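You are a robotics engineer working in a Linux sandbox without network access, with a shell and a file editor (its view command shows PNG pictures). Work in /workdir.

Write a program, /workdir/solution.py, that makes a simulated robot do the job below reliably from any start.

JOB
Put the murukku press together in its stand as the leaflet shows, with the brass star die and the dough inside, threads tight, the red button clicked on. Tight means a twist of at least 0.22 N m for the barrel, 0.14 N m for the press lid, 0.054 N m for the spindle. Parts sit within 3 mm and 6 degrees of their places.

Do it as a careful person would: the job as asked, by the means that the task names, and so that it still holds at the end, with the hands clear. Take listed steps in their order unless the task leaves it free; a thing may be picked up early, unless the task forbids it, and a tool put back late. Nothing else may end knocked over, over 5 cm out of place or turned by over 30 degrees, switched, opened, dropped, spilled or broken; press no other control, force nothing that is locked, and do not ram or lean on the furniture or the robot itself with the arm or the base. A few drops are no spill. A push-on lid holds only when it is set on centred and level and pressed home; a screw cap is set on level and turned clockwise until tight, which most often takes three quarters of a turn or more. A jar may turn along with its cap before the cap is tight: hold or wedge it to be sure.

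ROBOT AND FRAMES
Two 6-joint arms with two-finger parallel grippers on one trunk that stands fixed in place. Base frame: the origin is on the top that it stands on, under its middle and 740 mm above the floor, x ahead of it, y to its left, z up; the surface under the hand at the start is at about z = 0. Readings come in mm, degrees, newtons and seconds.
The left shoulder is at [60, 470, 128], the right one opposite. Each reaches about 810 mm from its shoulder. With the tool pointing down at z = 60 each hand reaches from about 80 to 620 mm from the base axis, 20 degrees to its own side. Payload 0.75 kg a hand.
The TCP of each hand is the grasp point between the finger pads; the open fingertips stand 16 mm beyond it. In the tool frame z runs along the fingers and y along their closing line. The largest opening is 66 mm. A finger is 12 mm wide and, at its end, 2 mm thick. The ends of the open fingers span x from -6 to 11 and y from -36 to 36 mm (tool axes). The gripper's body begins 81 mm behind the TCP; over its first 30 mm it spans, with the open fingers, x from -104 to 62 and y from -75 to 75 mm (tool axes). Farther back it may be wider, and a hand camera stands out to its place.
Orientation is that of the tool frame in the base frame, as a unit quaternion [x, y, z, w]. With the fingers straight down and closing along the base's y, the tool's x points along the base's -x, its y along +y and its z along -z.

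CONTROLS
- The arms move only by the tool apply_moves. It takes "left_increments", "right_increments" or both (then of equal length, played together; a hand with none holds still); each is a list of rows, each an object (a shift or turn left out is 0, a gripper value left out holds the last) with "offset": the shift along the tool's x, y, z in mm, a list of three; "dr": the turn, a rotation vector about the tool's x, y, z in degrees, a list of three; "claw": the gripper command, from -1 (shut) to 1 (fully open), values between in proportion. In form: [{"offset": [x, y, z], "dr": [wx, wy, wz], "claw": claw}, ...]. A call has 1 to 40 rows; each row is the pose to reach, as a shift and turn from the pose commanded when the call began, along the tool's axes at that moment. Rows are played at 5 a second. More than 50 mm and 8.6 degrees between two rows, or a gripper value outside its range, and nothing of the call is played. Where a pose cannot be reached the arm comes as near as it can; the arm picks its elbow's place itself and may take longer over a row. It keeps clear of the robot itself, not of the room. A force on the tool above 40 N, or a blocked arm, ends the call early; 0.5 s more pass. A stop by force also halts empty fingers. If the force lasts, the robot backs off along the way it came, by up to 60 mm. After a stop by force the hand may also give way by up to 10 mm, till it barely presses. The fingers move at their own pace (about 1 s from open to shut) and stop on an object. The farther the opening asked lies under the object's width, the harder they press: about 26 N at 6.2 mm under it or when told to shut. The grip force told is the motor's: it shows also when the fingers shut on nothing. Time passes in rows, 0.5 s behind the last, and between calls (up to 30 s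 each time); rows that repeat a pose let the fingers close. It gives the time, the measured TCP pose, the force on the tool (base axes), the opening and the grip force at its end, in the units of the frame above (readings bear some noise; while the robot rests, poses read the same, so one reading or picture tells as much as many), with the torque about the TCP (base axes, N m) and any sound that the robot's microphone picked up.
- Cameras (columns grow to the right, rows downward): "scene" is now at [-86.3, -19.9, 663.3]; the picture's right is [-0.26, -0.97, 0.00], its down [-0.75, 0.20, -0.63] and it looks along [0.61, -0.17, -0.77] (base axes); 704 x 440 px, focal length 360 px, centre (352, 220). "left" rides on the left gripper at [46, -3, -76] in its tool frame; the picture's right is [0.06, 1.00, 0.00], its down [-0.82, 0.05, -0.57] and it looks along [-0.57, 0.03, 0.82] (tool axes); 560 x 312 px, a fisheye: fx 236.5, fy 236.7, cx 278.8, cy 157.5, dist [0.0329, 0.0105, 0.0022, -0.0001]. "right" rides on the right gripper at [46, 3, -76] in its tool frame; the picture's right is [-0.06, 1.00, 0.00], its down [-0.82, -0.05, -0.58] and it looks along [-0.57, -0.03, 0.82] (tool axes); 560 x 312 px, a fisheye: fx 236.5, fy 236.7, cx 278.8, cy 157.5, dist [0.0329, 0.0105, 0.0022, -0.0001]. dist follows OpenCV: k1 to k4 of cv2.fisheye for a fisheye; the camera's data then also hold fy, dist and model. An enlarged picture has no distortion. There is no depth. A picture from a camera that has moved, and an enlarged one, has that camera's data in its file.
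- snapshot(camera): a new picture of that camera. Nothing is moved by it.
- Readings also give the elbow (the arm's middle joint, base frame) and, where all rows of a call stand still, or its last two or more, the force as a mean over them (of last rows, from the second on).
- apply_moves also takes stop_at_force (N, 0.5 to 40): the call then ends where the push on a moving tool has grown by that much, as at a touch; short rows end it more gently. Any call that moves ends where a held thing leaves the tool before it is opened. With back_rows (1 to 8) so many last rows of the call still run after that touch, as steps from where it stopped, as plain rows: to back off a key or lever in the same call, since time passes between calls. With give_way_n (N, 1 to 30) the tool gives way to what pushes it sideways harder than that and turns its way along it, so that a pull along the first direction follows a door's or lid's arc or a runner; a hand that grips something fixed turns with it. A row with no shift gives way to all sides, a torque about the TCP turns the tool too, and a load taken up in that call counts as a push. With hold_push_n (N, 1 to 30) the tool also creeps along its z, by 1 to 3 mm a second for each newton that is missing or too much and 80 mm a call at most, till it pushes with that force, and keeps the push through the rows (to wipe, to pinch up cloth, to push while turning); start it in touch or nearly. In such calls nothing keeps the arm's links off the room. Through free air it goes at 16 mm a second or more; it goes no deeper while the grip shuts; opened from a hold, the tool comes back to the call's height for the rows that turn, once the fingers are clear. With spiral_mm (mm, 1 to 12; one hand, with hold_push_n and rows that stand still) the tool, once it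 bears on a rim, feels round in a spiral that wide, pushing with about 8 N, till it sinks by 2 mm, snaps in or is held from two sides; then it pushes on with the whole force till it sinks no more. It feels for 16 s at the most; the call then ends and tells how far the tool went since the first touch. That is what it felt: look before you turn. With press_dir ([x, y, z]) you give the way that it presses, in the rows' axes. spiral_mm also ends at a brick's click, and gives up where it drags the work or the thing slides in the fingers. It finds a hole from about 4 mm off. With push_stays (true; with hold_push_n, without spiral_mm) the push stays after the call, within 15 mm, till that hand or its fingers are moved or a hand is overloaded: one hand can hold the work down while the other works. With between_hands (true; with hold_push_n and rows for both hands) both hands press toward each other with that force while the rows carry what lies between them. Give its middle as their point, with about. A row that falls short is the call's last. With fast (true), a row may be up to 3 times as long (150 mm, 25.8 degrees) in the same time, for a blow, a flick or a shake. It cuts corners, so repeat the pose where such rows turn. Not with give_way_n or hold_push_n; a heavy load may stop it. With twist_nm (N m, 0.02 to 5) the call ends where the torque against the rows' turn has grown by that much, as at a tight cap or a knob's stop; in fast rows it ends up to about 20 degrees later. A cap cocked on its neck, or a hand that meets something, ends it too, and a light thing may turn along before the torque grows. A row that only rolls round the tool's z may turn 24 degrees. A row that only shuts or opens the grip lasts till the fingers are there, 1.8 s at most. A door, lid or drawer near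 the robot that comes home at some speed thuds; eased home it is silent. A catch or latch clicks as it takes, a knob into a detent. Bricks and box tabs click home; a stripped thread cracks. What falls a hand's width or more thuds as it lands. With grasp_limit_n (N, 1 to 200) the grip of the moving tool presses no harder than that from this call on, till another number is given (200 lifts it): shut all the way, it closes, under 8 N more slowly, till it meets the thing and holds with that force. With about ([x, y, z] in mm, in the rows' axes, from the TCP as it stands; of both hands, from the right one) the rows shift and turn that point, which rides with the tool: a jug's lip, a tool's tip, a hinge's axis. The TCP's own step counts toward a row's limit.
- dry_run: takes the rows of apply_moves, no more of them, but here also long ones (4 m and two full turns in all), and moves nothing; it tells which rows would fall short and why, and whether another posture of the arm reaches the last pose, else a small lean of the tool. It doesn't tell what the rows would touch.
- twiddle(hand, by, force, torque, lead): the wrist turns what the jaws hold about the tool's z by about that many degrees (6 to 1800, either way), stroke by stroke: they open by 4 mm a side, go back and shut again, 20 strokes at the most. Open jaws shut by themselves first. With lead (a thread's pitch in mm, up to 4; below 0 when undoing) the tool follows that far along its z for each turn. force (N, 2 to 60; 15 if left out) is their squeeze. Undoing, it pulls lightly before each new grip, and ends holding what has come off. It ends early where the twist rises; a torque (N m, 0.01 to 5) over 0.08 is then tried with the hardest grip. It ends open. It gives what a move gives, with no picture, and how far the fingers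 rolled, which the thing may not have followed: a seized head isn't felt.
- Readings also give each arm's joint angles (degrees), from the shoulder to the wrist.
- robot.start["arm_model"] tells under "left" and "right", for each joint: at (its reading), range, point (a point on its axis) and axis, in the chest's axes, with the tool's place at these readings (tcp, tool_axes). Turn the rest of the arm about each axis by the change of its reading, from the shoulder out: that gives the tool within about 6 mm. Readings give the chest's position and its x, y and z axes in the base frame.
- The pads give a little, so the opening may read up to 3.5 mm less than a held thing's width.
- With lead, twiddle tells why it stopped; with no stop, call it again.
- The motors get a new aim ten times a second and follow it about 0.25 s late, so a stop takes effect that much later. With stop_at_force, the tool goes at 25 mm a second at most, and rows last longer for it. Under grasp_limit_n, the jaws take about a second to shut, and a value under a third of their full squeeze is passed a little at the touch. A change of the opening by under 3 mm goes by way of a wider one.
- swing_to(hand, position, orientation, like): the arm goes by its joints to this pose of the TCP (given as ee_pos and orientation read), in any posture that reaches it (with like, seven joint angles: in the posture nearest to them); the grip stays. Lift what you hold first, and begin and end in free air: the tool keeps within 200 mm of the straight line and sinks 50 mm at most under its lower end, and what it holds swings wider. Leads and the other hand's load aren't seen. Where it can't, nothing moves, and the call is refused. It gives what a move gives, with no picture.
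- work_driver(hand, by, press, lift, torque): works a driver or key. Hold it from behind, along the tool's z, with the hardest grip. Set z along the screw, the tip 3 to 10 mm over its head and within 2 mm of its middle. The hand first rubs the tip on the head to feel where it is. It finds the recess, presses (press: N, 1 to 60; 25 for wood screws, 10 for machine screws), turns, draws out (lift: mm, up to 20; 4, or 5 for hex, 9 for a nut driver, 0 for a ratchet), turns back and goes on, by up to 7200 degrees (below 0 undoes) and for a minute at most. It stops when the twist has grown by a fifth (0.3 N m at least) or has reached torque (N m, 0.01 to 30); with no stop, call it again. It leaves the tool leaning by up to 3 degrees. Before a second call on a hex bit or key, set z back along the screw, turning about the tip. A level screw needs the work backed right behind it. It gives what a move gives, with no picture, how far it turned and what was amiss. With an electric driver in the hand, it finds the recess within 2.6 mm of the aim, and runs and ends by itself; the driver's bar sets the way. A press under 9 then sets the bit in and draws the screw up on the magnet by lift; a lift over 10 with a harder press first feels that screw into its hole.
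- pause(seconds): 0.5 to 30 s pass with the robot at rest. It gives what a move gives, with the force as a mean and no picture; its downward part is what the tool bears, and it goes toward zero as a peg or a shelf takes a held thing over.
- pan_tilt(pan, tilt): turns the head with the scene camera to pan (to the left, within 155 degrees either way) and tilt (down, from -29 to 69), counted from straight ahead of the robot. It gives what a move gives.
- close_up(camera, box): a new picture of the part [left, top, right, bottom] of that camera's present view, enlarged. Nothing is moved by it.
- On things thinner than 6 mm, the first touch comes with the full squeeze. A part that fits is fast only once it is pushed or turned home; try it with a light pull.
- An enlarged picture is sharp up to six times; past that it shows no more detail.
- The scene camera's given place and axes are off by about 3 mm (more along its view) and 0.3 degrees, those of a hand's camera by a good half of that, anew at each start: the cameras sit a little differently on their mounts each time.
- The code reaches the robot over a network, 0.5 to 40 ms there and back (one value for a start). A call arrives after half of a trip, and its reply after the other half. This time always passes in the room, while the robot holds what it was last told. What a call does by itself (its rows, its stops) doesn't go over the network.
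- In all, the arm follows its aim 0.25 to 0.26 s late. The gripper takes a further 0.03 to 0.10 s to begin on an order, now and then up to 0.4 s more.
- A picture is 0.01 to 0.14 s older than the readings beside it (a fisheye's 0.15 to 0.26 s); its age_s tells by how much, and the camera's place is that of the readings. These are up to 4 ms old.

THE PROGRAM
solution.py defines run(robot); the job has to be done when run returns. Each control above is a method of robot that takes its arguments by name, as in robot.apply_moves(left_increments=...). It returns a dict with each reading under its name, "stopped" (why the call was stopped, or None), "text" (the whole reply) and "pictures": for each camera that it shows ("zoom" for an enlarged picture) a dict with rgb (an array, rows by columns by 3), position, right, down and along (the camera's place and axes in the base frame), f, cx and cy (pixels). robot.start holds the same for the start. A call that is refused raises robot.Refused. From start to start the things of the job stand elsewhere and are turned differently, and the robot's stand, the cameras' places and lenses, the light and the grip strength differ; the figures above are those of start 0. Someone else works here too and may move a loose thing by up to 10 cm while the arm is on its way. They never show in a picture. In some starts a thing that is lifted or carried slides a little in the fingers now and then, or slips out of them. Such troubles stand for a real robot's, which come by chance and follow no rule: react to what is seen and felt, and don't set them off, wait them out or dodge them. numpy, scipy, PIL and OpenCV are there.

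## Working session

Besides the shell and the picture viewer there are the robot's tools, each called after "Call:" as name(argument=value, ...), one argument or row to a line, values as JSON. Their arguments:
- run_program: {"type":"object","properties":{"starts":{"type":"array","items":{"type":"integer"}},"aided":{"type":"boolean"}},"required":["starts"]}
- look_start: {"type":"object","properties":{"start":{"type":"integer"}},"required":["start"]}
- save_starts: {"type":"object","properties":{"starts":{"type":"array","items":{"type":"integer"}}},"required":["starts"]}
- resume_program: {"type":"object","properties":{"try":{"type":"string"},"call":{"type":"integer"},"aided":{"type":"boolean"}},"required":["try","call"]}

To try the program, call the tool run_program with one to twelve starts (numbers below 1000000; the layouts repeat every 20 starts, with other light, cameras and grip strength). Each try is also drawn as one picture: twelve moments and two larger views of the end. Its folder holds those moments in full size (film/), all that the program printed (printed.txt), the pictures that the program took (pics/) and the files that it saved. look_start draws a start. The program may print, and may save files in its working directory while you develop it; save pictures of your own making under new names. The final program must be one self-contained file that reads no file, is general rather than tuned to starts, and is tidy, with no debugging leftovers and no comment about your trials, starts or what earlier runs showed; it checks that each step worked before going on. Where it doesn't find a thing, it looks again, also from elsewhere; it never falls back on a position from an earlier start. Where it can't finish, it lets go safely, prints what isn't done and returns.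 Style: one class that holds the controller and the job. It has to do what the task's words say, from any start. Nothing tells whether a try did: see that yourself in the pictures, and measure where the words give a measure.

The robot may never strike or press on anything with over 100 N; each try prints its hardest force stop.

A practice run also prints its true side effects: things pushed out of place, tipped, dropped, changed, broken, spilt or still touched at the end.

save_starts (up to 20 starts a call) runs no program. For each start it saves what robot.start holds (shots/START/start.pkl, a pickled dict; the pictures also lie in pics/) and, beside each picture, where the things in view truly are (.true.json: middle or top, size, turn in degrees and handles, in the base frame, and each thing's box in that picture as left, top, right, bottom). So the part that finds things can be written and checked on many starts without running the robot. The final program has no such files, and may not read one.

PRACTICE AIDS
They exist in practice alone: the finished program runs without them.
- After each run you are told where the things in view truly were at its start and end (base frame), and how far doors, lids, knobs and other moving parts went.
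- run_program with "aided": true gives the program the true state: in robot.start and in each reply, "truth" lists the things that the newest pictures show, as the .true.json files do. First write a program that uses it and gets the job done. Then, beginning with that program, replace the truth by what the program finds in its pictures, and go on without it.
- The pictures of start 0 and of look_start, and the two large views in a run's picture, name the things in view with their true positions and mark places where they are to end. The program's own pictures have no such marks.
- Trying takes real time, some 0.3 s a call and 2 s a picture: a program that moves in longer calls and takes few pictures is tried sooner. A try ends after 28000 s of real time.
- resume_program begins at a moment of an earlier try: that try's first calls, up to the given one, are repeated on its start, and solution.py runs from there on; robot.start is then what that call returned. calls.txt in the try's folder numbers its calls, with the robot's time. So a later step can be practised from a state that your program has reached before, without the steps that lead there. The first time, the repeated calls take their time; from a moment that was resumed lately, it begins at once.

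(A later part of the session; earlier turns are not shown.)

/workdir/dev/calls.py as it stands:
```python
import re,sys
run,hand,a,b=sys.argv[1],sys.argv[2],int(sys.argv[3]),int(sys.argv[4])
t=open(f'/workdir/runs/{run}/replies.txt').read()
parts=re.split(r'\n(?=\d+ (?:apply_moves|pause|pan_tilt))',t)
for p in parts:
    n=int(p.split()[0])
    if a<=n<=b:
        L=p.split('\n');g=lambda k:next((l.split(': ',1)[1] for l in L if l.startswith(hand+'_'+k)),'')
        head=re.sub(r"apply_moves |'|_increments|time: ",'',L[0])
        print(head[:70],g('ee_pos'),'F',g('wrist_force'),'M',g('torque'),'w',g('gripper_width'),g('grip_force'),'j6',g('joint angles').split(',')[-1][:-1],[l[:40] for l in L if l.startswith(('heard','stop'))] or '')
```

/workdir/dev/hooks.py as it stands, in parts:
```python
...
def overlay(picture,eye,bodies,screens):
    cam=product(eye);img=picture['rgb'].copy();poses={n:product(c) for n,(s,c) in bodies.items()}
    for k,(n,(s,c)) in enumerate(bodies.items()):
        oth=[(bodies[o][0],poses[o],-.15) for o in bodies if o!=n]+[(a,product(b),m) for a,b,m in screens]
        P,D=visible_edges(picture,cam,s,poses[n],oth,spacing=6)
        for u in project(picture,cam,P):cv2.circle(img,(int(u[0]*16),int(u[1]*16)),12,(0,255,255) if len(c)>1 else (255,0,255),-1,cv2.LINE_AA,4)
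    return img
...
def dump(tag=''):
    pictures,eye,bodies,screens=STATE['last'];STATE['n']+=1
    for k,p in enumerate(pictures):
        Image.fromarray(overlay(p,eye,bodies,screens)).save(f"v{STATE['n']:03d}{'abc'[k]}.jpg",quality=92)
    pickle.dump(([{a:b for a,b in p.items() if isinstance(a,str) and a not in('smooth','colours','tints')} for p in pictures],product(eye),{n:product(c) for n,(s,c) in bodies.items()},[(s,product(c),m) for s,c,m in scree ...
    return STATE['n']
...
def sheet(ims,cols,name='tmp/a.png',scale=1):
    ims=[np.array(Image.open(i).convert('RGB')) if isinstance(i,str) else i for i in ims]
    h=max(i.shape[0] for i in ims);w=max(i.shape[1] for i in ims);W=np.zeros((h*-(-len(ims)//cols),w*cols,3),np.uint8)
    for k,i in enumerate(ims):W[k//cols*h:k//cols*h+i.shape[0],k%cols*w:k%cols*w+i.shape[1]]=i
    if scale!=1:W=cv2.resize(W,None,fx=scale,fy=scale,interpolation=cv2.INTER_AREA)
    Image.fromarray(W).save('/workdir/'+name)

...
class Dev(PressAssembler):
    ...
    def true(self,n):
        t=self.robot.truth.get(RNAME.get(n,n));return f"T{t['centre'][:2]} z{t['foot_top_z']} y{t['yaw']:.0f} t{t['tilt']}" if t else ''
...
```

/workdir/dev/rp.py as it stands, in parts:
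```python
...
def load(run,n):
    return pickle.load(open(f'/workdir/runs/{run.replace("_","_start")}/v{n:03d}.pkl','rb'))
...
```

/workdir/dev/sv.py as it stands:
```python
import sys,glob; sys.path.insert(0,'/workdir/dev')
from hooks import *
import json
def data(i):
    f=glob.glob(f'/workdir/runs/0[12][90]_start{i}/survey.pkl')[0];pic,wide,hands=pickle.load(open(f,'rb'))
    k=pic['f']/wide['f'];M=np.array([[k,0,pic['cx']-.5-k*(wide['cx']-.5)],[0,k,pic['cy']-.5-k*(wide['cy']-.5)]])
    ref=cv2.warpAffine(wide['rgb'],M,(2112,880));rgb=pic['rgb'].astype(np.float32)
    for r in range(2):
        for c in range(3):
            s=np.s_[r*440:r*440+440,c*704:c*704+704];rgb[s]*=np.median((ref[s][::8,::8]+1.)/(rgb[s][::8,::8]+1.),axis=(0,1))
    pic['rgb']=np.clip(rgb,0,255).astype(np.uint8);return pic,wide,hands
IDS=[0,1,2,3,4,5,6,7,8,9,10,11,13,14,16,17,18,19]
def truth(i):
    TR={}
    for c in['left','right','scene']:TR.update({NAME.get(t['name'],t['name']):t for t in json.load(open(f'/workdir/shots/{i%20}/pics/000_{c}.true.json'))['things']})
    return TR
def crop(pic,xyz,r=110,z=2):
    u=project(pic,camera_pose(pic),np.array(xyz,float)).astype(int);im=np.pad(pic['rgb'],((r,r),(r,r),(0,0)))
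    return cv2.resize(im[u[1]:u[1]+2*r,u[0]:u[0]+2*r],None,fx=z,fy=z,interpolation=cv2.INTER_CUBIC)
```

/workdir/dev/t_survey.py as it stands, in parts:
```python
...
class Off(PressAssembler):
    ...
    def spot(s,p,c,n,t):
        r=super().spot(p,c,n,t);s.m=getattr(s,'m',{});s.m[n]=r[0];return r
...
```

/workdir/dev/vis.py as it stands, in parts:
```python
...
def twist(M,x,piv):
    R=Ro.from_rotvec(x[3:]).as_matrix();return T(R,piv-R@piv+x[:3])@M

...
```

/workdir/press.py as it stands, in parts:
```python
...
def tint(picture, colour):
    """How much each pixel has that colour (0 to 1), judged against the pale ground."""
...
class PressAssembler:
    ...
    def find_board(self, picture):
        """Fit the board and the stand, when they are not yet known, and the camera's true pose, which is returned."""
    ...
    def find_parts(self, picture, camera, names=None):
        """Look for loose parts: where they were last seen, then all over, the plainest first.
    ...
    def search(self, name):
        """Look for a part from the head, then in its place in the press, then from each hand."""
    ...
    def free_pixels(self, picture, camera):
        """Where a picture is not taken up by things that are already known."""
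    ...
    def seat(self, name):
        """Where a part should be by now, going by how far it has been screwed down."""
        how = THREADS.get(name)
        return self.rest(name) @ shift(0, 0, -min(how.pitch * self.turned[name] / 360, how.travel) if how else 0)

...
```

```bash
cd /workdir && cat > dev/t_twist.py <<'E'
import re,sys,glob,json,numpy as np
from scipy.spatial.transform import Rotation as R
for run in sorted(sum([glob.glob(f'/workdir/runs/{a}_start*') for a in sys.argv[1:]],[])):
    t=open(run+'/replies.txt').read()
    parts=re.split(r'\n(?=\d+ (?:apply_moves|pause|pan_tilt))',t);mode=None;out=[];free=[]
    for p in parts:
        L=p.split('\n');hand='left' if 'left_incr' in L[0] else 'right'
        g=lambda k:json.loads(next((l.split(': ',1)[1] for l in L if l.startswith(hand+'_'+k)),'0'))
        tw=lambda:-np.dot(g('torque'),R.from_quat(g('orientation')).as_matrix()[:,2])
        if 'twist_nm' in L[0]:
            nm=re.search(r"twist_nm': ([\d.]+)",L[0])[1]
            if 'stopped' in p:mode=1;out.append([nm,'F%.0f'%g('grip_force'),'j%.0f'%g('joint angles')[-1]])
            else:mode=None;free.append('%d'%(100*tw()))
        elif mode and "_increments': 3}" in L[0]:out[-1].append('%d'%(100*tw()))
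        else:mode=None
    print(run[-11:],'free',' '.join(free))
    for o in out[:8]:print('      ',' '.join(o))
E
python3 dev/t_twist.py 022 023
```

```text
/022_start0 free 12 11 9 6 11 10 12 8 12 9
       0.12 F26 j-72 11 9 13 20 19 34 59
       0.1 F24 j-46 0 34 33 31 35 30 36
       0.05 F26 j120 14 14 14 14 15 14 13 8 16 10 14 10 14 13 14 12 10 15 12 14 12 13 15 13
       0.05 F26 j-94 0 19 13 13 21 18 20 21 18 13 24
/022_start1 free 16 9 12 11 9 13 8 8 10 13
       0.12 F32 j-62 -7 4 10 11 21 26 41 68
       0.1 F32 j-51 0 12 4 29 29 32 33 34 27 31 33 35
       0.05 F33 j-89 14 16 24
022_start11 free 
022_start14 free 8 15 12 9 14 12
       0.12 F31 j91 -3 12 22 12 15 28 25 24 30 31 35 38 49 47
       0.1 F33 j62 9 9 24 31 32 30 31 34 36 32 38 32 34 35 36 47
022_start16 free 11 10 10 12 11 12 9 12 13 11
       0.12 F32 j-79 1 9 9 28 26 25 47 59
       0.1 F30 j-126 6 7 19 18 36
       0.05 F33 j-107 8 11 29
022_start18 free 13 12 12 11 11 14 9 11 6 12
       0.12 F27 j-70 7 10 19 19 26 40 48 45 57
       0.1 F26 j-51 4 15 25 26 25 27 34 34 33 33 31 30 33 35 32 35 61
       0.05 F27 j-95 1 5 25
/022_start2 free 9 10 10 7 7 8 11 9 15 7 9 11 7
       0.12 F32 j-74 10 17 22 18 24 42 37 55
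       0.1 F29 j-55 -5 23 30 25 27 27 31 31 31 31 32 29 35
       0.05 F33 j-106 8 13 18 31
/022_start4 free 9 15 11 13 13 9 10 12 10 10
       0.12 F30 j-58 9 13 22 35 34 41 45 45 57
       0.1 F30 j-51 2 25 18 19 29 31 31 32 33 38
       0.05 F30 j-97 2 14 20 34
/022_start8 free 12 13 13 11 10 12
       0.12 F33 j-68 -2 12 9 17 22 18 22 30 48
       0.1 F32 j-111 0 12 18 17 37
023_start20 free 
023_start21 free 11 14 12 10 12 12 10 13 9 12
       0.12 F28 j-71 5 9 18 28 33 33 24 40 42 46 48
       0.1 F28 j-52 -4 9 13 9 31 30 31 29 31 29 34 30 32 33 32 32 49
       0.05 F28 j-90 0 18 29
023_start23 free 6 10 12 8 10 11 9 8 11 11
       0.12 F33 j-60 4 12 20 28 30 32 41 37 50
       0.1 F32 j-119 7 12 20 22 30 32 34 29 32 33 32 31 34 30 46
       0.05 F33 j-71 4 9 14 13 14 14 15 29
023_start25 free 14 14 11 10 8 14
       0.12 F33 j-72 -12 13 12 13 24 25 12 24 30 53
       0.1 F32 j-43 7 21 26 28 32 35 35 34 35 35 36 33 36 32 33 49
023_start27 free 13 8 12 13 7 10 10 8 6 10
       0.12 F22 j-85 0 6 6 18 25 20 17 17 26 21 22 18 19 18 17 21 35 39 44 44 47
       0.1 F22 j-64 1 9 32 33 30 31 34 31 46
       0.05 F22 j-92 1 20 19 11 18 25
023_start28 free 11 12 12 7 9 7 11 11 10 8 18 7 8
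       0.12 F20 j-84 20 17 19 14 24 44 41 43 37 36 36 30 33 10 10 16 9 15 10 20 14 24 14 29
       0.12 F17 j-140 10 8 6 10 8 9 14 7 9 10 10 1 8 13 11 10 7 9 12 11 10 15 11 10
       0.12 F21 j138 1 22 9 18 22 20 42 44 35 39 16 17 23 21 20 28 25 29 28 25 32 34 29 34
       0.12 F16 j72 12 8 12 12 13 11 9 6 3 7 10 12 9 9 6 9 9 9 8 13 9 12 11 9
       0.12 F21 j137 13 11 25 35 38 48 47 46 42 45 45 43 38 28 26 27 26 24 34 29 27 30 37 38
       0.12 F17 j70 10 10 10 11 11 9 9 10 9 9 8 8 7 11 6 14 8 11 10 9 12 11 10 12
       0.12 F20 j138 -4 12 10 15 18 38 36 46 43 35 36 41 11 14 7 15 20 21 23 27 27 27 34 32
       0.12 F16 j72 10 8 11 13 9 7 10 7 9 8 4 9 9 6 10 11 9 5 9 7 10 0 7 11
023_start31 free 14 20 12 16 14 14
       0.12 F23 j-71 -3 11 16 13 9 25 23 22 36 32 31 31 34 30 24 30 23 18 17 10 17 20 30 39
       0.12 F18 j-141 8 12 7 11 11 5 10 8 10 9 7 13 12 11 11 11 12 10 9 7 11 10 13 9
       0.12 F23 j145 -23 11 22 17 15 17 13 23 19 19 17 19 16 13 20 38 47 51
       0.1 F20 j-45 18 28 30 27 32 35 35 35 32 33 34 37
023_start33 free 12 10 14 8 9 17 13 11 9 13
       0.12 F33 j-64 6 9 9 29 16 22 27 49 53
       0.1 F33 j-51 10 24 48
       0.05 F33 j-82 11 17 18 25
023_start34 free 13 14 11 13 8 15 16 14 12 18
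       0.12 F25 j84 1 9 13 27 32 31 41 62
       0.1 F26 j82 -1 11 26 12 31 30 34 34 33 35 33 31 32 36
       0.05 F26 j128 10 17 18 20 15 19 18 18 17 14 25
023_start36 free 12 11 10 11 13 13 7 12 11 8
       0.12 F33 j-79 1 11 14 14 14 25 22 25 42 60
       0.1 F30 j-68 1 13 29 29 30 29 30 29 33 35 35 32 34 34 36 37
       0.05 F33 j-102 -3 20 18 18 21 18 19 16 18 19 18 33
```

```bash
cd /workdir && sed -n '/^v1\(1[4-9]\|2[0-2]\) /p' runs/023_start28/looks.txt | cut -c1-220; sed -i "s/'j6',g('joint angles').split(',')\[-1\]\[:-1\]/g('joint angles')/; s/'M',g('torque'),//" dev/calls.py; python3 dev/calls.py 023_start28 right 803 832;  grep -h -A12 'PLAN spindle' runs/023_start{21,23,27,34,36,31}/log.txt | grep -v stroke | cut -c1-150; python3 - <<'E'
import json,glob
for f in sorted(glob.glob('/workdir/shots/*/pics/*scene*.true.json')):
    d=json.load(open(f)); d=d if isinstance(d,list) else d.get('things',d)
    print(f.split('/')[3],[(t['name'][:5],t.get('yaw')) for t in d if t['name'] in('iron stand','press board')],end='; ')
E
```

```text
v114 c797 r lid dH [-0.6  0.4  0.6] 0.2d lid:0.96/233 spindle:0.92/574 rest 0.90 held [393.7 36.1 181.1] tilt 0.0,-0.6 yaw 56 T[392.0, 36.0] z[180.0, 274.0] y-45 t0 calm1:0.1
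v115 c804 r lid dH [-0.7 -0.1 -0.5] 0.1d lid:0.94/264 spindle:0.94/403 rest 0.85 held [397.1 31.5 159.9] tilt -0.2,-0.5 yaw 53 T[395.0, 31.0] z[159.0, 253.0] y-48 t0 calm1:0.0
v116 c808 r lid dH [-0.5 -0.5  0.4] 0.2d lid:0.95/253 spindle:0.93/400 rest 0.84 held [397.2 31.9 159.9] tilt 0.0,-0.2 yaw 53 T[396.0, 32.0] z[159.0, 253.0] y-48 t1 calm1:0.0
v117 c812 r lid dH [-1.  -0.3 -0.3] 0.2d lid:0.95/253 spindle:0.95/400 rest 0.79 held [397.3 31.7 159.8] tilt -0.1,-0.3 yaw 43 T[396.0, 32.0] z[159.0, 253.0] y-59 t1 calm1:0.1
v118 c816 r lid dH [-1.3 -0.5 -0.2] 0.2d lid:0.99/245 spindle:0.94/400 rest 0.85 held [397.4 31.4 159.7] tilt -0.1,-0.1 yaw 32 T[397.0, 32.0] z[159.0, 253.0] y-70 t1 calm1:0.1
v119 c821 r lid dH [-2.7 -1.3 -0.3] 0.7d lid:0.94/232 spindle:0.94/401 rest 0.75 held [397.7 31.3 159.8] tilt 1.1,0.2 yaw 21 T[400.0, 34.0] z[159.0, 254.0] y-81 t2 calm2:0.9
v120 c825 r lid dH [-4.4 -2.3 -0.5] 0.6d lid:0.78/209 spindle:0.97/405 rest 0.61 held [397.4 31.4 160.2] tilt 1.2,2.0 yaw 11 T[402.0, 37.0] z[159.0, 254.0] y-93 t3 calm1:0.1
v121 c829 r lid dH [-1.2 -1.1 -0.6] 0.2d lid:0.65/202 spindle:0.95/406 rest 0.98 held [397.7 31.8 160.3] tilt 1.6,2.6 yaw 12 T[404.0, 39.0] z[159.0, 255.0] y-92 t4 calm2:0.8
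v122 c836 r spindle dH [ 2.9  3.5 -0.4] 0.3d spindle:0.90/751 rest 0.91 [397.3 30.8 158.4] tilt -0.9,-0.4 yaw 12 T[395.0, 31.0] z[159.0, 253.0] y-84 t0 calm1:0.4
803 pause {seconds: 0.5} 1033.1 [394.3, 26.1, 239.6] F [5.9, 7.6, 4.4] w 20.9 20.5 [52.8, 32.9, 0.0, 44.4, 9.9, 75.3, -12.2] 
805 {right: 1} 1035.0 [394.7, 26.7, 239.1] F [5.0, 5.6, 13.3] w 20.9 21.1 [52.8, 32.6, 0.0, 45.0, 9.9, 74.4, -12.3] 
806 {right: 3} 1036.1 [395.0, 27.1, 239.1] F [3.4, 5.5, 14.0] w 20.9 20.9 [52.9, 32.3, 0.0, 45.8, 9.9, 73.5, -12.4] 
807 pause {seconds: 0.5} 1037.1 [395.0, 27.1, 239.1] F [3.5, 5.1, 13.6] w 20.9 20.8 [52.9, 32.3, 0.0, 45.8, 9.9, 73.5, -12.4] 
809 {right: 6} 1039.9 [394.8, 26.3, 238.1] F [7.1, 10.9, 7.0] w 20.9 20.6 [54.8, 31.1, 0.0, 47.9, 3.7, 71.6, 0.5] 
810 {right: 3} 1041.0 [394.6, 27.1, 237.9] F [-7.5, -10.6, 5.4] w 20.9 21.1 [55.0, 31.2, 0.0, 47.8, 3.3, 71.5, 0.9] 
811 pause {seconds: 0.5} 1042.0 [394.7, 27.2, 237.9] F [-7.4, -8.9, 5.2] w 20.9 20.9 [55.0, 31.2, 0.0, 47.8, 3.3, 71.5, 0.9] 
813 {right: 6} 1044.8 [394.9, 27.5, 236.8] F [-8.1, -12.4, -1.7] w 20.9 20.9 [57.1, 31.9, 0.0, 46.6, -3.3, 72.6, 14.5] 
814 {right: 3} 1045.9 [395.1, 28.0, 236.6] F [-4.2, -7.6, 6.5] w 20.9 21.0 [57.2, 31.9, 0.0, 46.6, -3.6, 72.5, 14.6] 
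815 pause {seconds: 0.5} 1046.9 [395.0, 27.9, 236.6] F [-4.7, -7.1, 4.7] w 20.9 21.4 [57.2, 31.9, 0.0, 46.6, -3.6, 72.5, 14.6] 
817 {right: 6} 1049.6 [396.2, 28.9, 235.6] F [-8.1, -13.0, -1.3] w 20.9 21.2 [59.2, 34.4, 0.0, 42.3, -9.9, 76.4, 27.5] 
818 {right: 3} 1050.9 [397.6, 30.5, 235.6] F [-5.1, -7.4, 6.5] w 20.9 21.6 [59.2, 34.6, 0.0, 42.2, -10.2, 75.8, 27.5] 
819 pause {seconds: 0.5} 1052.0 [397.8, 29.7, 235.3] F [-5.8, -11.2, 4.5] w 20.9 20.9 [59.3, 34.9, 0.0, 41.6, -10.4, 76.5, 27.6] 
820 pause {seconds: 0.5} 1053.0 [397.8, 29.7, 235.3] F [-6.0, -10.0, 4.3] w 20.9 20.7 [59.3, 34.9, 0.0, 41.6, -10.4, 76.5, 27.6] 
822 {right: 6} 1055.3 [397.7, 31.0, 234.2] F [-7.9, -14.2, -1.2] w 20.9 20.6 [61.5, 37.8, 0.0, 36.9, -17.2, 80.6, 39.8] 
823 {right: 3} 1056.5 [399.8, 33.9, 234.2] F [3.5, 6.7, 14.2] w 20.9 20.7 [61.5, 37.8, 0.0, 37.3, -17.4, 79.3, 39.9] 
824 pause {seconds: 0.5} 1057.5 [399.9, 33.9, 234.2] F [3.7, 7.2, 14.0] w 20.9 21.2 [61.5, 37.8, 0.0, 37.3, -17.4, 79.2, 39.9] 
826 {right: 3} 1059.2 [401.1, 35.2, 234.7] F [2.9, 5.0, -1.1] w 20.9 21.0 [61.3, 37.7, 0.0, 37.5, -16.8, 78.6, 39.9] 
827 pause {seconds: 0.5} 1060.3 [401.7, 35.7, 234.8] F [8.5, 15.2, 4.5] w 20.9 20.6 [61.3, 37.7, 0.0, 37.6, -17.0, 78.2, 40.0] 
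828 pause {seconds: 0.5} 1061.3 [401.6, 35.7, 234.8] F [8.1, 14.6, 3.1] w 20.9 20.9 [61.3, 37.7, 0.0, 37.6, -17.0, 78.2, 40.0] 
830 {right: 3} 1063.0 [402.7, 36.9, 234.7] F [-0.3, -0.5, 7.3] w 20.9 21.1 [61.4, 38.1, 0.0, 36.9, -17.2, 78.4, 39.8] 
831 {right: 3} 1064.2 [403.4, 37.5, 234.6] F [-8.3, -12.9, 1.4] w 20.9 20.8 [61.3, 38.5, 0.0, 36.2, -17.2, 78.7, 39.8] 
832 {right: 1} 1065.1 [403.8, 39.6, 225.0] F [3.8, 6.4, 3.7] w 36.0 0.0 [61.3, 39.2, 0.0, 36.6, -16.9, 78.2, 39.7] 
c375 t533 v70 PLAN spindle direct 3.95 right [58. 33. 48.  2. 59. -3.] pitch 40
c397 t568 v75 took F[0.9, 0.2, -4.8] Mz-0.01 w20.7 [414.6 -174.4 42.9] tilt 0.1,0.2 yaw 21  spindle:T[414.0, -173.0] z[42.0, 137.0] y-90 t2
c411 t586 v77   bear 2 F[5.5, 4.9, 14.1] Mz0.03 w20.6 [395.8 80.7 159.4] tilt -0.0,-0.5 yaw 42 
c413 t587 v78 fed F[4.4, 4.7, 12.7] Mz0.02 w20.6 [395.9 80.6 159.6] tilt -0.1,-0.6 yaw 42  spindle:T[395.0, 80.0] z[159.0, 253.0] y-76 t0
c415 t591 v78   bear 2 F[2.4, 1.1, 10.8] Mz0.07 w20.6 [395.5 80.6 159.0] tilt -0.0,-0.2 yaw 31 
c419 t595 v79   bear 2 F[-2.9, -9.4, 3.8] Mz0.14 w20.6 [395.9 79.5 159.4] tilt -0.1,-0.1 yaw 20 
c423 t600 v80   bear 2 F[-3.8, -12.2, 3.3] Mz0.16 w20.6 [395.4 79.5 158.6] tilt 0.1,0.3 yaw 9 
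c427 t605 v81   bear 2 F[1.9, -0.6, 8.2] Mz0.08 w20.6 [394.4 80.1 159.8] tilt -0.6,-0.6 yaw -2 
c430 t608 v82   bear -2 F[2.7, 2.5, -3.6] Mz0.05 w20.6 [397.1 80.8 159.3] tilt -1.5,-1.0 yaw -2 
c433 t611 v83   bear 2 F[-0.3, -3.5, 6.6] Mz0.05 w20.6 [397.4 80.6 158.8] tilt -1.3,-0.5 yaw -2 
c434 t612 v83   bear 0 F[1.2, -0.3, 3.3] Mz0.09 w20.6 [398.8 81.6 158.7] tilt -1.5,-0.6 yaw -2 
c440 t616 v84 CHECK spindle (array([-0.2, -0.2,  0.3]), np.float64(0.2)) T[395.0, 80.0] z[158.0, 252.0] y-121 t0
--
c379 t565 v73 PLAN spindle direct 3.86 right [58. 32. 50.  1. 58. -2.] pitch 40
c398 t599 v77 took F[-1.2, -0.8, -5.5] Mz0.01 w20.8 [412.0 -178.2 41.1] tilt 0.4,0.6 yaw 11  spindle:T[413.0, -172.0] z[40.0, 135.0] y-90 t0
c415 t621 v80   bear 2 F[-5.0, -8.4, 1.2] Mz0.07 w20.7 [394.8 75.9 159.7] tilt -0.0,-0.3 yaw 72 
c417 t622 v81 fed F[-4.9, -8.4, 2.2] Mz0.06 w20.7 [395.2 76.3 159.8] tilt -0.4,-0.8 yaw 73  spindle:T[395.0, 80.0] z[159.0, 253.0] y-46 t0
c419 t625 v81   bear 2 F[2.2, 2.0, 10.5] Mz0.07 w20.7 [395.3 76.3 159.6] tilt 0.1,-0.1 yaw 62 
c423 t630 v82   bear 2 F[-6.3, -12.3, 1.0] Mz0.01 w20.7 [395.3 75.5 159.9] tilt 0.2,0.2 yaw 51 
c427 t635 v83   bear 2 F[0.9, 1.4, 10.6] Mz0.09 w20.7 [396.9 76.5 159.8] tilt -0.1,0.0 yaw 41 
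c431 t640 v84   bear 2 F[-0.4, -3.7, 6.3] Mz-0.12 w20.7 [392.6 72.3 159.2] tilt -0.3,-0.6 yaw 31 
c434 t642 v85   bear -2 F[4.8, 7.9, -2.5] Mz0.03 w20.7 [396.8 76.2 158.6] tilt -1.5,-1.3 yaw 31 
c437 t646 v86   bear 2 F[1.6, 3.6, 7.0] Mz-0.07 w20.7 [397.2 77.1 158.7] tilt -1.5,-1.0 yaw 31 
c438 t647 v86   bear 0 F[1.2, 2.4, 7.4] Mz0.01 w20.7 [397.4 77.5 158.7] tilt -1.4,-1.0 yaw 32 
c443 t650 v87 CHECK spindle (array([-0.2, -0.1,  0.3]), np.float64(0.2)) T[395.0, 80.0] z[158.0, 252.0] y-88 t0
--
c423 t595 v80 PLAN spindle direct 3.98 right [58. 33. 49.  2. 58. -3.] pitch 40
c437 t625 v83 took F[0.0, 1.4, -6.1] Mz-0.06 w21.0 [415.2 -172.0 46.6] tilt -0.3,0.2 yaw 24  spindle:T[414.0, -172.0] z[46.0, 141.0] y-91 t1
c452 t645 v85   bear 2 F[-3.6, -5.5, 6.4] Mz0.01 w20.8 [394.2 79.7 159.4] tilt -0.0,-0.0 yaw 82 
c454 t646 v86 fed F[-2.8, -5.3, 6.0] Mz-0.04 w20.8 [394.8 80.7 159.9] tilt -0.2,-0.6 yaw 83  spindle:T[395.0, 80.0] z[159.0, 253.0] y-37 t0
c456 t649 v86   bear 2 F[-4.7, -8.2, 5.0] Mz-0.04 w21.1 [394.5 79.5 159.4] tilt 0.1,-0.0 yaw 72 
c460 t654 v87   bear 2 F[-4.3, -8.6, 3.5] Mz0.11 w21.1 [394.8 79.6 159.6] tilt 0.0,-0.1 yaw 60 
c464 t659 v88   bear 2 F[4.3, 6.6, 13.4] Mz0.1 w21.1 [394.8 79.7 159.2] tilt -0.0,-0.1 yaw 49 
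c468 t664 v89   bear 2 F[-1.7, -3.8, 6.1] Mz0.06 w20.7 [394.9 78.7 159.0] tilt -0.2,-0.0 yaw 38 
c471 t667 v90   bear -2 F[0.8, 2.4, -3.1] Mz-0.06 w20.7 [393.7 79.7 159.2] tilt -0.4,-0.3 yaw 38 
c474 t669 v91   bear 2 F[-0.9, -5.0, 6.3] Mz0.02 w20.7 [397.7 81.2 158.3] tilt -1.6,-0.8 yaw 38 
c475 t670 v91   bear 0 F[-2.1, -5.0, 4.4] Mz-0.07 w20.7 [396.7 79.2 157.9] tilt -1.3,-0.4 yaw 38 
c481 t675 v92 CHECK spindle (array([ 0. , -0.2,  0.2]), np.float64(0.8)) T[395.0, 80.0] z[158.0, 252.0] y-83 t0
--
c430 t622 v80 PLAN spindle direct 1.71 right [53. 30. 46. -1. 83.  3.] pitch 20
c446 t647 v84 took F[-1.0, -0.1, -5.8] Mz-0.02 w20.8 [414.9 -272.8 43.6] tilt 0.4,-0.1 yaw 21  spindle:T[412.0, -271.0] z[43.0, 138.0] y-90 t2
c458 t664 v86   bear 2 F[5.6, 7.1, 12.1] Mz0.13 w20.8 [398.9 -18.6 159.6] tilt -0.2,-0.7 yaw 62 
c460 t666 v87 fed F[5.1, 6.8, 11.1] Mz0.11 w20.8 [399.2 -19.0 159.6] tilt -0.2,-0.5 yaw 62  spindle:T[395.0, -20.0] z[159.0, 253.0] y-57 t0
c462 t669 v87   bear 2 F[5.2, 5.9, 12.2] Mz0.09 w20.8 [399.5 -19.3 159.8] tilt -0.3,-0.2 yaw 51 
c466 t674 v88   bear 2 F[-3.4, -7.5, 3.0] Mz0.13 w20.8 [399.5 -20.0 159.2] tilt -0.3,-0.0 yaw 40 
c470 t679 v89   bear 2 F[-0.8, -2.5, 6.8] Mz0.12 w20.8 [399.3 -20.7 159.3] tilt 0.1,0.2 yaw 29 
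c474 t684 v90   bear 2 F[-7.7, -14.0, -0.6] Mz0.07 w20.8 [399.8 -19.8 159.3] tilt -0.2,-0.0 yaw 18 
c477 t686 v91   bear -2 F[0.7, -0.4, -8.1] Mz-0.02 w20.8 [399.7 -20.0 159.5] tilt -0.4,-0.1 yaw 18 
c480 t690 v92   bear 2 F[-4.0, -8.1, 1.6] Mz-0.02 w20.8 [400.0 -20.2 159.0] tilt -0.6,0.1 yaw 17 
c481 t691 v92   bear 0 F[-7.1, -12.4, -2.2] Mz-0.04 w20.8 [400.2 -20.3 159.0] tilt -0.6,0.2 yaw 17 
c486 t694 v93 CHECK spindle (array([0.1, 0. , 0.5]), np.float64(0.5)) T[395.0, -20.0] z[159.0, 253.0] y-102 t0
--
c409 t575 v75 PLAN spindle direct 2.23 right [60. 23. 61. -0. 66.  0.] pitch 30
c428 t609 v79 took F[0.3, 0.3, -5.6] Mz0.06 w20.8 [364.2 -226.4 44.4] tilt 0.2,0.1 yaw 1  spindle:T[363.0, -222.0] z[43.0, 137.0] y-90 t1
c439 t625 v81   bear 2 F[-5.8, -9.4, 6.8] Mz0.06 w20.8 [346.9 28.8 159.5] tilt 0.0,-0.4 yaw 42 
c441 t626 v82 fed F[-6.4, -8.8, 8.0] Mz0.07 w20.8 [346.5 27.5 159.9] tilt 0.2,0.4 yaw 41  spindle:T[345.0, 31.0] z[159.0, 253.0] y-47 t1
c443 t630 v82   bear 2 F[-5.8, -9.6, 8.6] Mz0.08 w20.8 [347.3 29.7 159.6] tilt -0.3,-0.5 yaw 31 
c447 t634 v83   bear 2 F[0.1, -0.3, 11.4] Mz0.11 w20.8 [347.4 28.7 159.6] tilt -0.5,-0.6 yaw 20 
c451 t639 v84   bear 2 F[-0.2, -0.8, 12.3] Mz0.05 w20.6 [346.7 28.1 159.9] tilt -0.2,-0.2 yaw 8 
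c455 t644 v85   bear 2 F[0.8, 1.2, 12.6] Mz0.06 w20.6 [347.2 27.3 159.7] tilt -0.7,-0.2 yaw -2 
c458 t647 v86   bear -2 F[5.9, 11.5, 2.9] Mz-0.17 w20.6 [346.6 27.3 159.9] tilt -0.4,-0.5 yaw -3 
c461 t650 v87   bear 2 F[2.9, 4.0, 14.6] Mz0.05 w20.6 [347.0 27.3 159.6] tilt -0.9,-0.6 yaw -3 
c462 t651 v87   bear 0 F[-0.1, -1.8, 8.4] Mz-0.14 w20.6 [347.4 27.7 159.7] tilt -1.0,-0.8 yaw -3 
c469 t657 v88 CHECK spindle (array([-0.3, -0.6,  0.5]), np.float64(1.0)) T[345.0, 30.0] z[159.0, 253.0] y-90 t0
--
c455 t654 v78 PLAN spindle direct 3.87 right [58. 33. 49.  1. 58. -2.] pitch 40
c479 t690 v84 took F[-1.1, -0.1, -5.7] Mz0.01 w20.8 [414.3 -173.4 42.3] tilt -0.1,0.3 yaw 13  spindle:T[415.0, -172.0] z[42.0, 137.0] y-90 t2
c501 t714 v87   bear 2 F[7.4, 9.9, 10.8] Mz0.09 w21.0 [395.5 82.3 159.3] tilt -0.4,-1.1 yaw 32 
c503 t716 v88 fed F[7.3, 9.9, 10.8] Mz0.1 w21.0 [394.9 80.9 159.8] tilt -0.1,-0.4 yaw 32  spindle:T[395.0, 81.0] z[159.0, 253.0] y-86 t0
c505 t719 v88   bear 2 F[-2.0, -6.9, 0.9] Mz0.12 w21.0 [394.7 80.3 159.3] tilt -0.0,-0.2 yaw 21 
c509 t724 v89   bear 2 F[2.0, 3.9, 6.5] Mz0.04 w21.0 [395.7 80.7 159.2] tilt 0.1,0.1 yaw 10 
c513 t728 v90   bear 2 F[-1.8, -7.4, -0.1] Mz-0.08 w21.0 [393.7 78.9 158.5] tilt -0.4,-0.8 yaw -1 
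c517 t733 v91   bear 2 F[-1.6, -4.8, 2.2] Mz-0.12 w21.3 [391.5 72.7 159.6] tilt -1.0,-1.7 yaw -12 
c520 t736 v92   bear -2 F[-1.2, -3.1, -8.2] Mz-0.07 w21.3 [393.6 79.6 170.0] tilt -2.3,-4.2 yaw -12 
c524 t740 v93   bear 2 F[3.0, 2.2, 2.8] Mz0.07 w21.0 [398.8 81.5 165.1] tilt -3.2,-4.6 yaw -12 
c525 t741 v93   bear 0 F[-1.0, -4.7, -1.5] Mz0.0 w21.0 [397.7 79.2 164.8] tilt -2.9,-4.2 yaw -12 
c534 t748 v95 CHECK spindle None T[477.0, -78.0] z[2.0, 55.0] y-159 t104
c534 t748 v95 TROUBLE Trouble('the spindle does not sit right') ['fit:1601', 'check:1591']
--
c566 t822 v101 PLAN spindle direct 4.52 right [58. 33. 49.  1. 58. -2.] pitch 40
c571 t834 v102 look_round spindle None T[477.0, -78.0] z[2.0, 55.0] y-159 t104
c571 t834 v102 TROUBLE Trouble('the spindle is not where it was') ['fit:1601', 'put_in:1423', 'take:1320']
the spindle is not where it was
c571 t834 v102 recover [(None, 66.1), (None, 43.7)]
c582 t851 v103 survey cpu 151 stand [394.4 79.9 12.0] tilt -0.0,-0.0 yaw 30 T[395.0, 80.0] z[12.0, 40.0] y-90 t0 | spindle NONE | crank [ 280. -306.  
c600 t915 v108 PLAN spindle direct 6.73 left [ 49.   0. 102.   1.  28.  -2.] pitch 50
c606 t934 v109 look_round spindle None T[477.0, -78.0] z[2.0, 55.0] y-159 t104
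c606 t934 v109 TROUBLE Trouble('the spindle is not where it was') ['fit:1601', 'put_in:1423', 'take:1320']
the spindle is not where it was
c606 t934 v109 recover [(None, 43.8), (None, 65.9)]
c617 t948 v110 survey cpu 181 stand [394.4 79.9 12.0] tilt -0.0,-0.0 yaw 30 T[395.0, 80.0] z[12.0, 40.0] y-90 t0 | spindle NONE | crank [ 280. -306.  
c642 t1029 v117 TROUBLE Trouble('the spindle is not in sight') ['fit:1596', 'search:892']
the spindle is not in sight
c642 t1029 v117 recover [(None, 66.1), (None, 65.9)]
c653 t1042 v118 survey cpu 215 stand [394.4 79.9 12.0] tilt -0.0,-0.0 yaw 30 T[395.0, 80.0] z[12.0, 40.0] y-90 t0 | spindle NONE | crank [ 280. -306. 
c677 t1122 v125 TROUBLE Trouble('the spindle is not in sight') ['fit:1596', 'search:892']
the spindle is not in sight
c677 t1122 v125 recover [(None, 66.1), (None, 65.9)]
--
c699 t1170 v129 PLAN spindle direct 6.12 right [58. 25. 67.  2. 38. -3.] pitch 50
c705 t1183 v130 look_round spindle None T[477.0, -78.0] z[2.0, 55.0] y-159 t104
c705 t1183 v130 TROUBLE Trouble('the spindle is not where it was') ['fit:1601', 'put_in:1423', 'take:1320']
the spindle is not where it was
c705 t1183 v130 recover [(None, 66.1), (None, 44.0)]
Not done: spindle, crank, button
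c708 t1195 v130 END cpu 256
0 [('iron ', -90.0), ('press', -90.0)]; 1 [('iron ', -90.0), ('press', -90.0)]; 10 [('iron ', -90.0), ('press', -90.0)]; 11 [('iron ', -90.0), ('press', -90.0)]; 12 [('iron ', -90.0), ('press', -90.0)]; 13 [('iron ', -90.0), ('press', -90.0)]; 14 [('iron ', -90.0), ('press', -90.0)]; 15 [('iron ', -90.0), ('press', -90.0)]; 16 [('iron ', -90.0), ('press', -90.0)]; 17 [('iron ', -90.0), ('press', -90.0)]; 18 [('iron ', -90.0), ('press', -90.0)]; 19 [('iron ', -90.0), ('press', -90.0)]; 2 [('iron ', -90.0), ('press', -90.0)]; 3 [('iron ', -90.0), ('press', -90.0)]; 4 [('iron ', -90.0), ('press', -90.0)]; 5 [('iron ', -90.0), ('press', -90.0)]; 6 [('iron ', -90.0), ('press', -90.0)]; 7 [('iron ', -90.0), ('press', -90.0)]; 8 [('iron ', -90.0), ('press', -90.0)]; 9 [('iron ', -90.0), ('press', -90.0)]; 
```

```bash
cd /workdir
cat dev/sh.py dev/rp.py dev/t_survey.py; ls runs/023_start25/*s.pkl runs/023_start31/*s.pkl; grep -n "survey\|look_round" runs/023_start25/log.txt | cut -c1-200; python3 - <<'E'
from PIL import Image
a=Image.open('/workdir/runs/023_start25/v093s.jpg');print(a.size)
b=Image.open('/workdir/runs/023_start31/v103s.jpg')
W=Image.new('RGB',(1600,1340));W.paste(a.resize((1600,667)),(0,0));W.paste(b.resize((1600,667)),(0,670));W.save('/workdir/tmp/a.png')
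E
```

```text
import sys,glob; sys.path.insert(0,'/workdir/dev')
from hooks import *
d=glob.glob(f'/workdir/runs/{sys.argv[1]}*')[0] if '_' not in sys.argv[1] else '/workdir/runs/'+sys.argv[1].replace('_','_start')
cols=int(sys.argv[2]);sc=float(sys.argv[3]);fs=[]
for a in sys.argv[4:]:
    fs+=sorted(glob.glob(f'{d}/v{int(a):03d}?.jpg'))[-1:] if a.isdigit() else sorted(glob.glob(f'{d}/{a}'))
sheet(fs,cols,scale=sc)
"""replay stored looks"""
import sys,glob; sys.path.insert(0,'/workdir/dev')
from hooks import *
def load(run,n):
    return pickle.load(open(f'/workdir/runs/{run.replace("_","_start")}/v{n:03d}.pkl','rb'))
def raw(run,n,k=-1):return load(run,n)[0][k]['rgb']
from sv import *
class Off(PressAssembler):
    def __init__(s):
        s.dead_ends=[];s.m={};s.things={};s.built=['stand'];s.arms={h:SimpleNamespace(error=np.zeros(18),held=None) for h in SIDE}
    def refined(s,p,c,n,*a):
        r=super().refined(p,c,n,*a);s.m[n]=r[0];return r
    def spot(s,p,c,n,t):
        r=super().spot(p,c,n,t);s.m=getattr(s,'m',{});s.m[n]=r[0];return r
def centre(n,P):return carry(P,(corners_of(SHAPES[n]).min(0)+corners_of(SHAPES[n]).max(0))/2)
if __name__=='__main__':
  for i in [int(a) for a in sys.argv[1:]] or IDS:
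    t0=time.process_time();s=Off();p=data(i)[0];T=truth(i)
    cam=s.find_board(p);s.find_parts(p,cam);d=centre('stand',s.things['stand'])-T['stand']['centre']
    out=f'{i} off {d[:2].round()} byaw {yaw_of(s.things["board"]):.1f} {yaw_of(s.things["stand"])%60:.1f} b-s {(s.things["board"]-s.things["stand"])[:2,3].round(1)}'
    for n in STEPS:
        P=s.things.get(n);out+=f' |{n[:3]} {s.m[n]:.1f}'+(' NONE' if P is None else f' e{np.linalg.norm(centre(n,P)-d-T[n]["centre"]):.0f}'+(f' t{tilt_of(P):.0f}/{T[n]["tilt"]}' if tilt_of(P)>1 or T[n]['tilt'] else '') if n in T else ' ?')
    print(out,f'{time.process_time()-t0:.0f}s',flush=True);pickle.dump(s.things,open(f'/workdir/tmp/things{i}.pkl','wb'))
runs/023_start25/v001s.pkl
runs/023_start25/v093s.pkl
runs/023_start25/v101s.pkl
runs/023_start25/v109s.pkl
runs/023_start25/v117s.pkl
runs/023_start25/v125s.pkl
runs/023_start31/v001s.pkl
runs/023_start31/v096s.pkl
runs/023_start31/v103s.pkl
runs/023_start31/v110s.pkl
runs/023_start31/v118s.pkl
runs/023_start31/v126s.pkl
1:c12 t16 v1 survey cpu 7 stand [399.5 84.1 12.0] tilt -0.0,-0.0 yaw 30 T[395.0, 80.0] z[12.0, 40.0] y-90 t0 | cup [209.  17.  12.] | star die [427. 334.  24.] | barrel [324. 405.  12.] | dough [ 229.
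41:c479 t679 v93 survey cpu 121 stand [399.5 84.1 12.0] tilt -0.0,-0.0 yaw 30 T[395.0, 80.0] z[12.0, 40.0] y-90 t0 | spindle NONE | crank [ 510. -160.   12.] | button [299.  17.  12.]
45:c514 t768 v101 survey cpu 149 stand [399.5 84.1 12.0] tilt -0.0,-0.0 yaw 30 T[395.0, 80.0] z[12.0, 40.0] y-90 t0 | spindle NONE | crank [ 510. -160.   12.] | button [299.  17.  12.]
49:c550 t857 v109 survey cpu 175 stand [399.5 84.1 12.0] tilt -0.0,-0.0 yaw 30 T[395.0, 80.0] z[12.0, 40.0] y-90 t0 | spindle NONE | crank [ 510. -160.   12.] | button [299.  17.  12.]
53:c585 t948 v117 survey cpu 206 stand [399.5 84.1 12.0] tilt -0.0,-0.0 yaw 30 T[395.0, 80.0] z[12.0, 40.0] y-90 t0 | spindle NONE | crank [ 510. -160.   12.] | button [299.  17.  12.]
57:c620 t1043 v125 survey cpu 239 stand [399.5 84.1 12.0] tilt -0.0,-0.0 yaw 30 T[395.0, 80.0] z[12.0, 40.0] y-90 t0 | spindle NONE | crank [ 510. -160.   12.] | button [299.  17.  12.]
(2112, 880)
```

View /workdir/tmp/a.png

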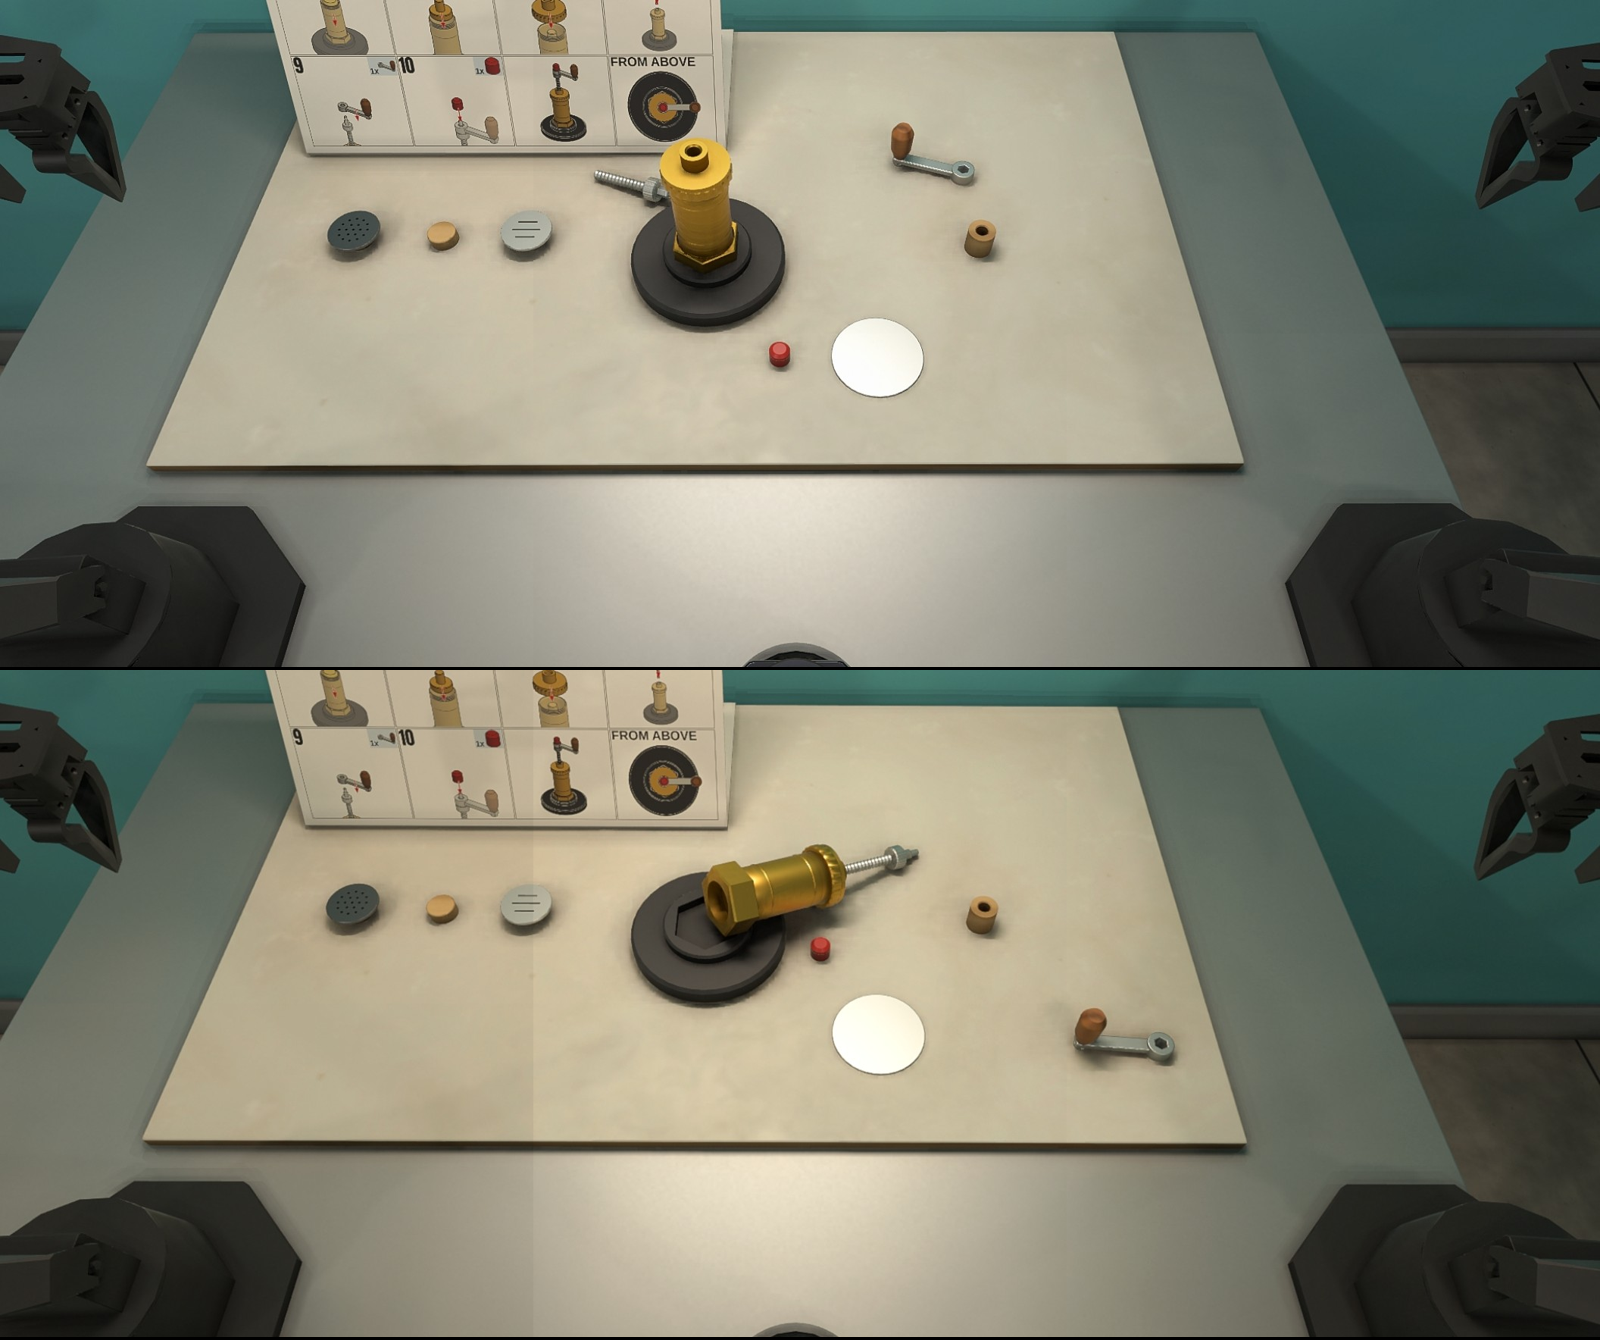

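```bash
cd /workdir && cat > tmp/t_sp.py <<'E'
import sys;sys.path.insert(0,'/workdir/dev')
from t_survey import *
s=Off();p0=pickle.load(open('/workdir/runs/023_start25/v001s.pkl','rb'));cam=s.find_board(p0);s.find_parts(p0,cam)
s.turned=dict.fromkeys(STEPS,9999.)
for n in ('cup','star die','barrel','dough','piston','lid'):s.things[n]=s.seat(n);s.built.append(n)
del s.things['spindle']
p=pickle.load(open('/workdir/runs/023_start25/v093s.pkl','rb'));cam=s.find_board(p);s.find_parts(p,cam,['crank','button'])
t0=time.time();m,P=s.spot(p,cam,'spindle',(0,84));print(m,fmt(P) if P is not None else None,time.time()-t0)
free=s.free_pixels(p,cam);T=tint(p,'steel')
im=p['rgb'] if P is None else overlay(p,[cam],{'spindle':(SHAPES['spindle'],[P])},[])
c=lambda a:cv2.resize(a[150:400,700:1350],None,fx=2,fy=2)
sheet([c(im),c(np.dstack([T*255,T*255*free,free*100]).astype(np.uint8))],1)
pickle.dump((s.things,cam),open('/workdir/tmp/sp25.pkl','wb'))
E
python3 tmp/t_sp.py
```

```text
0.26852206864294564 [465.9 120.4 18.1] tilt 20.6,53.2 yaw 160 10.799088478088379
```

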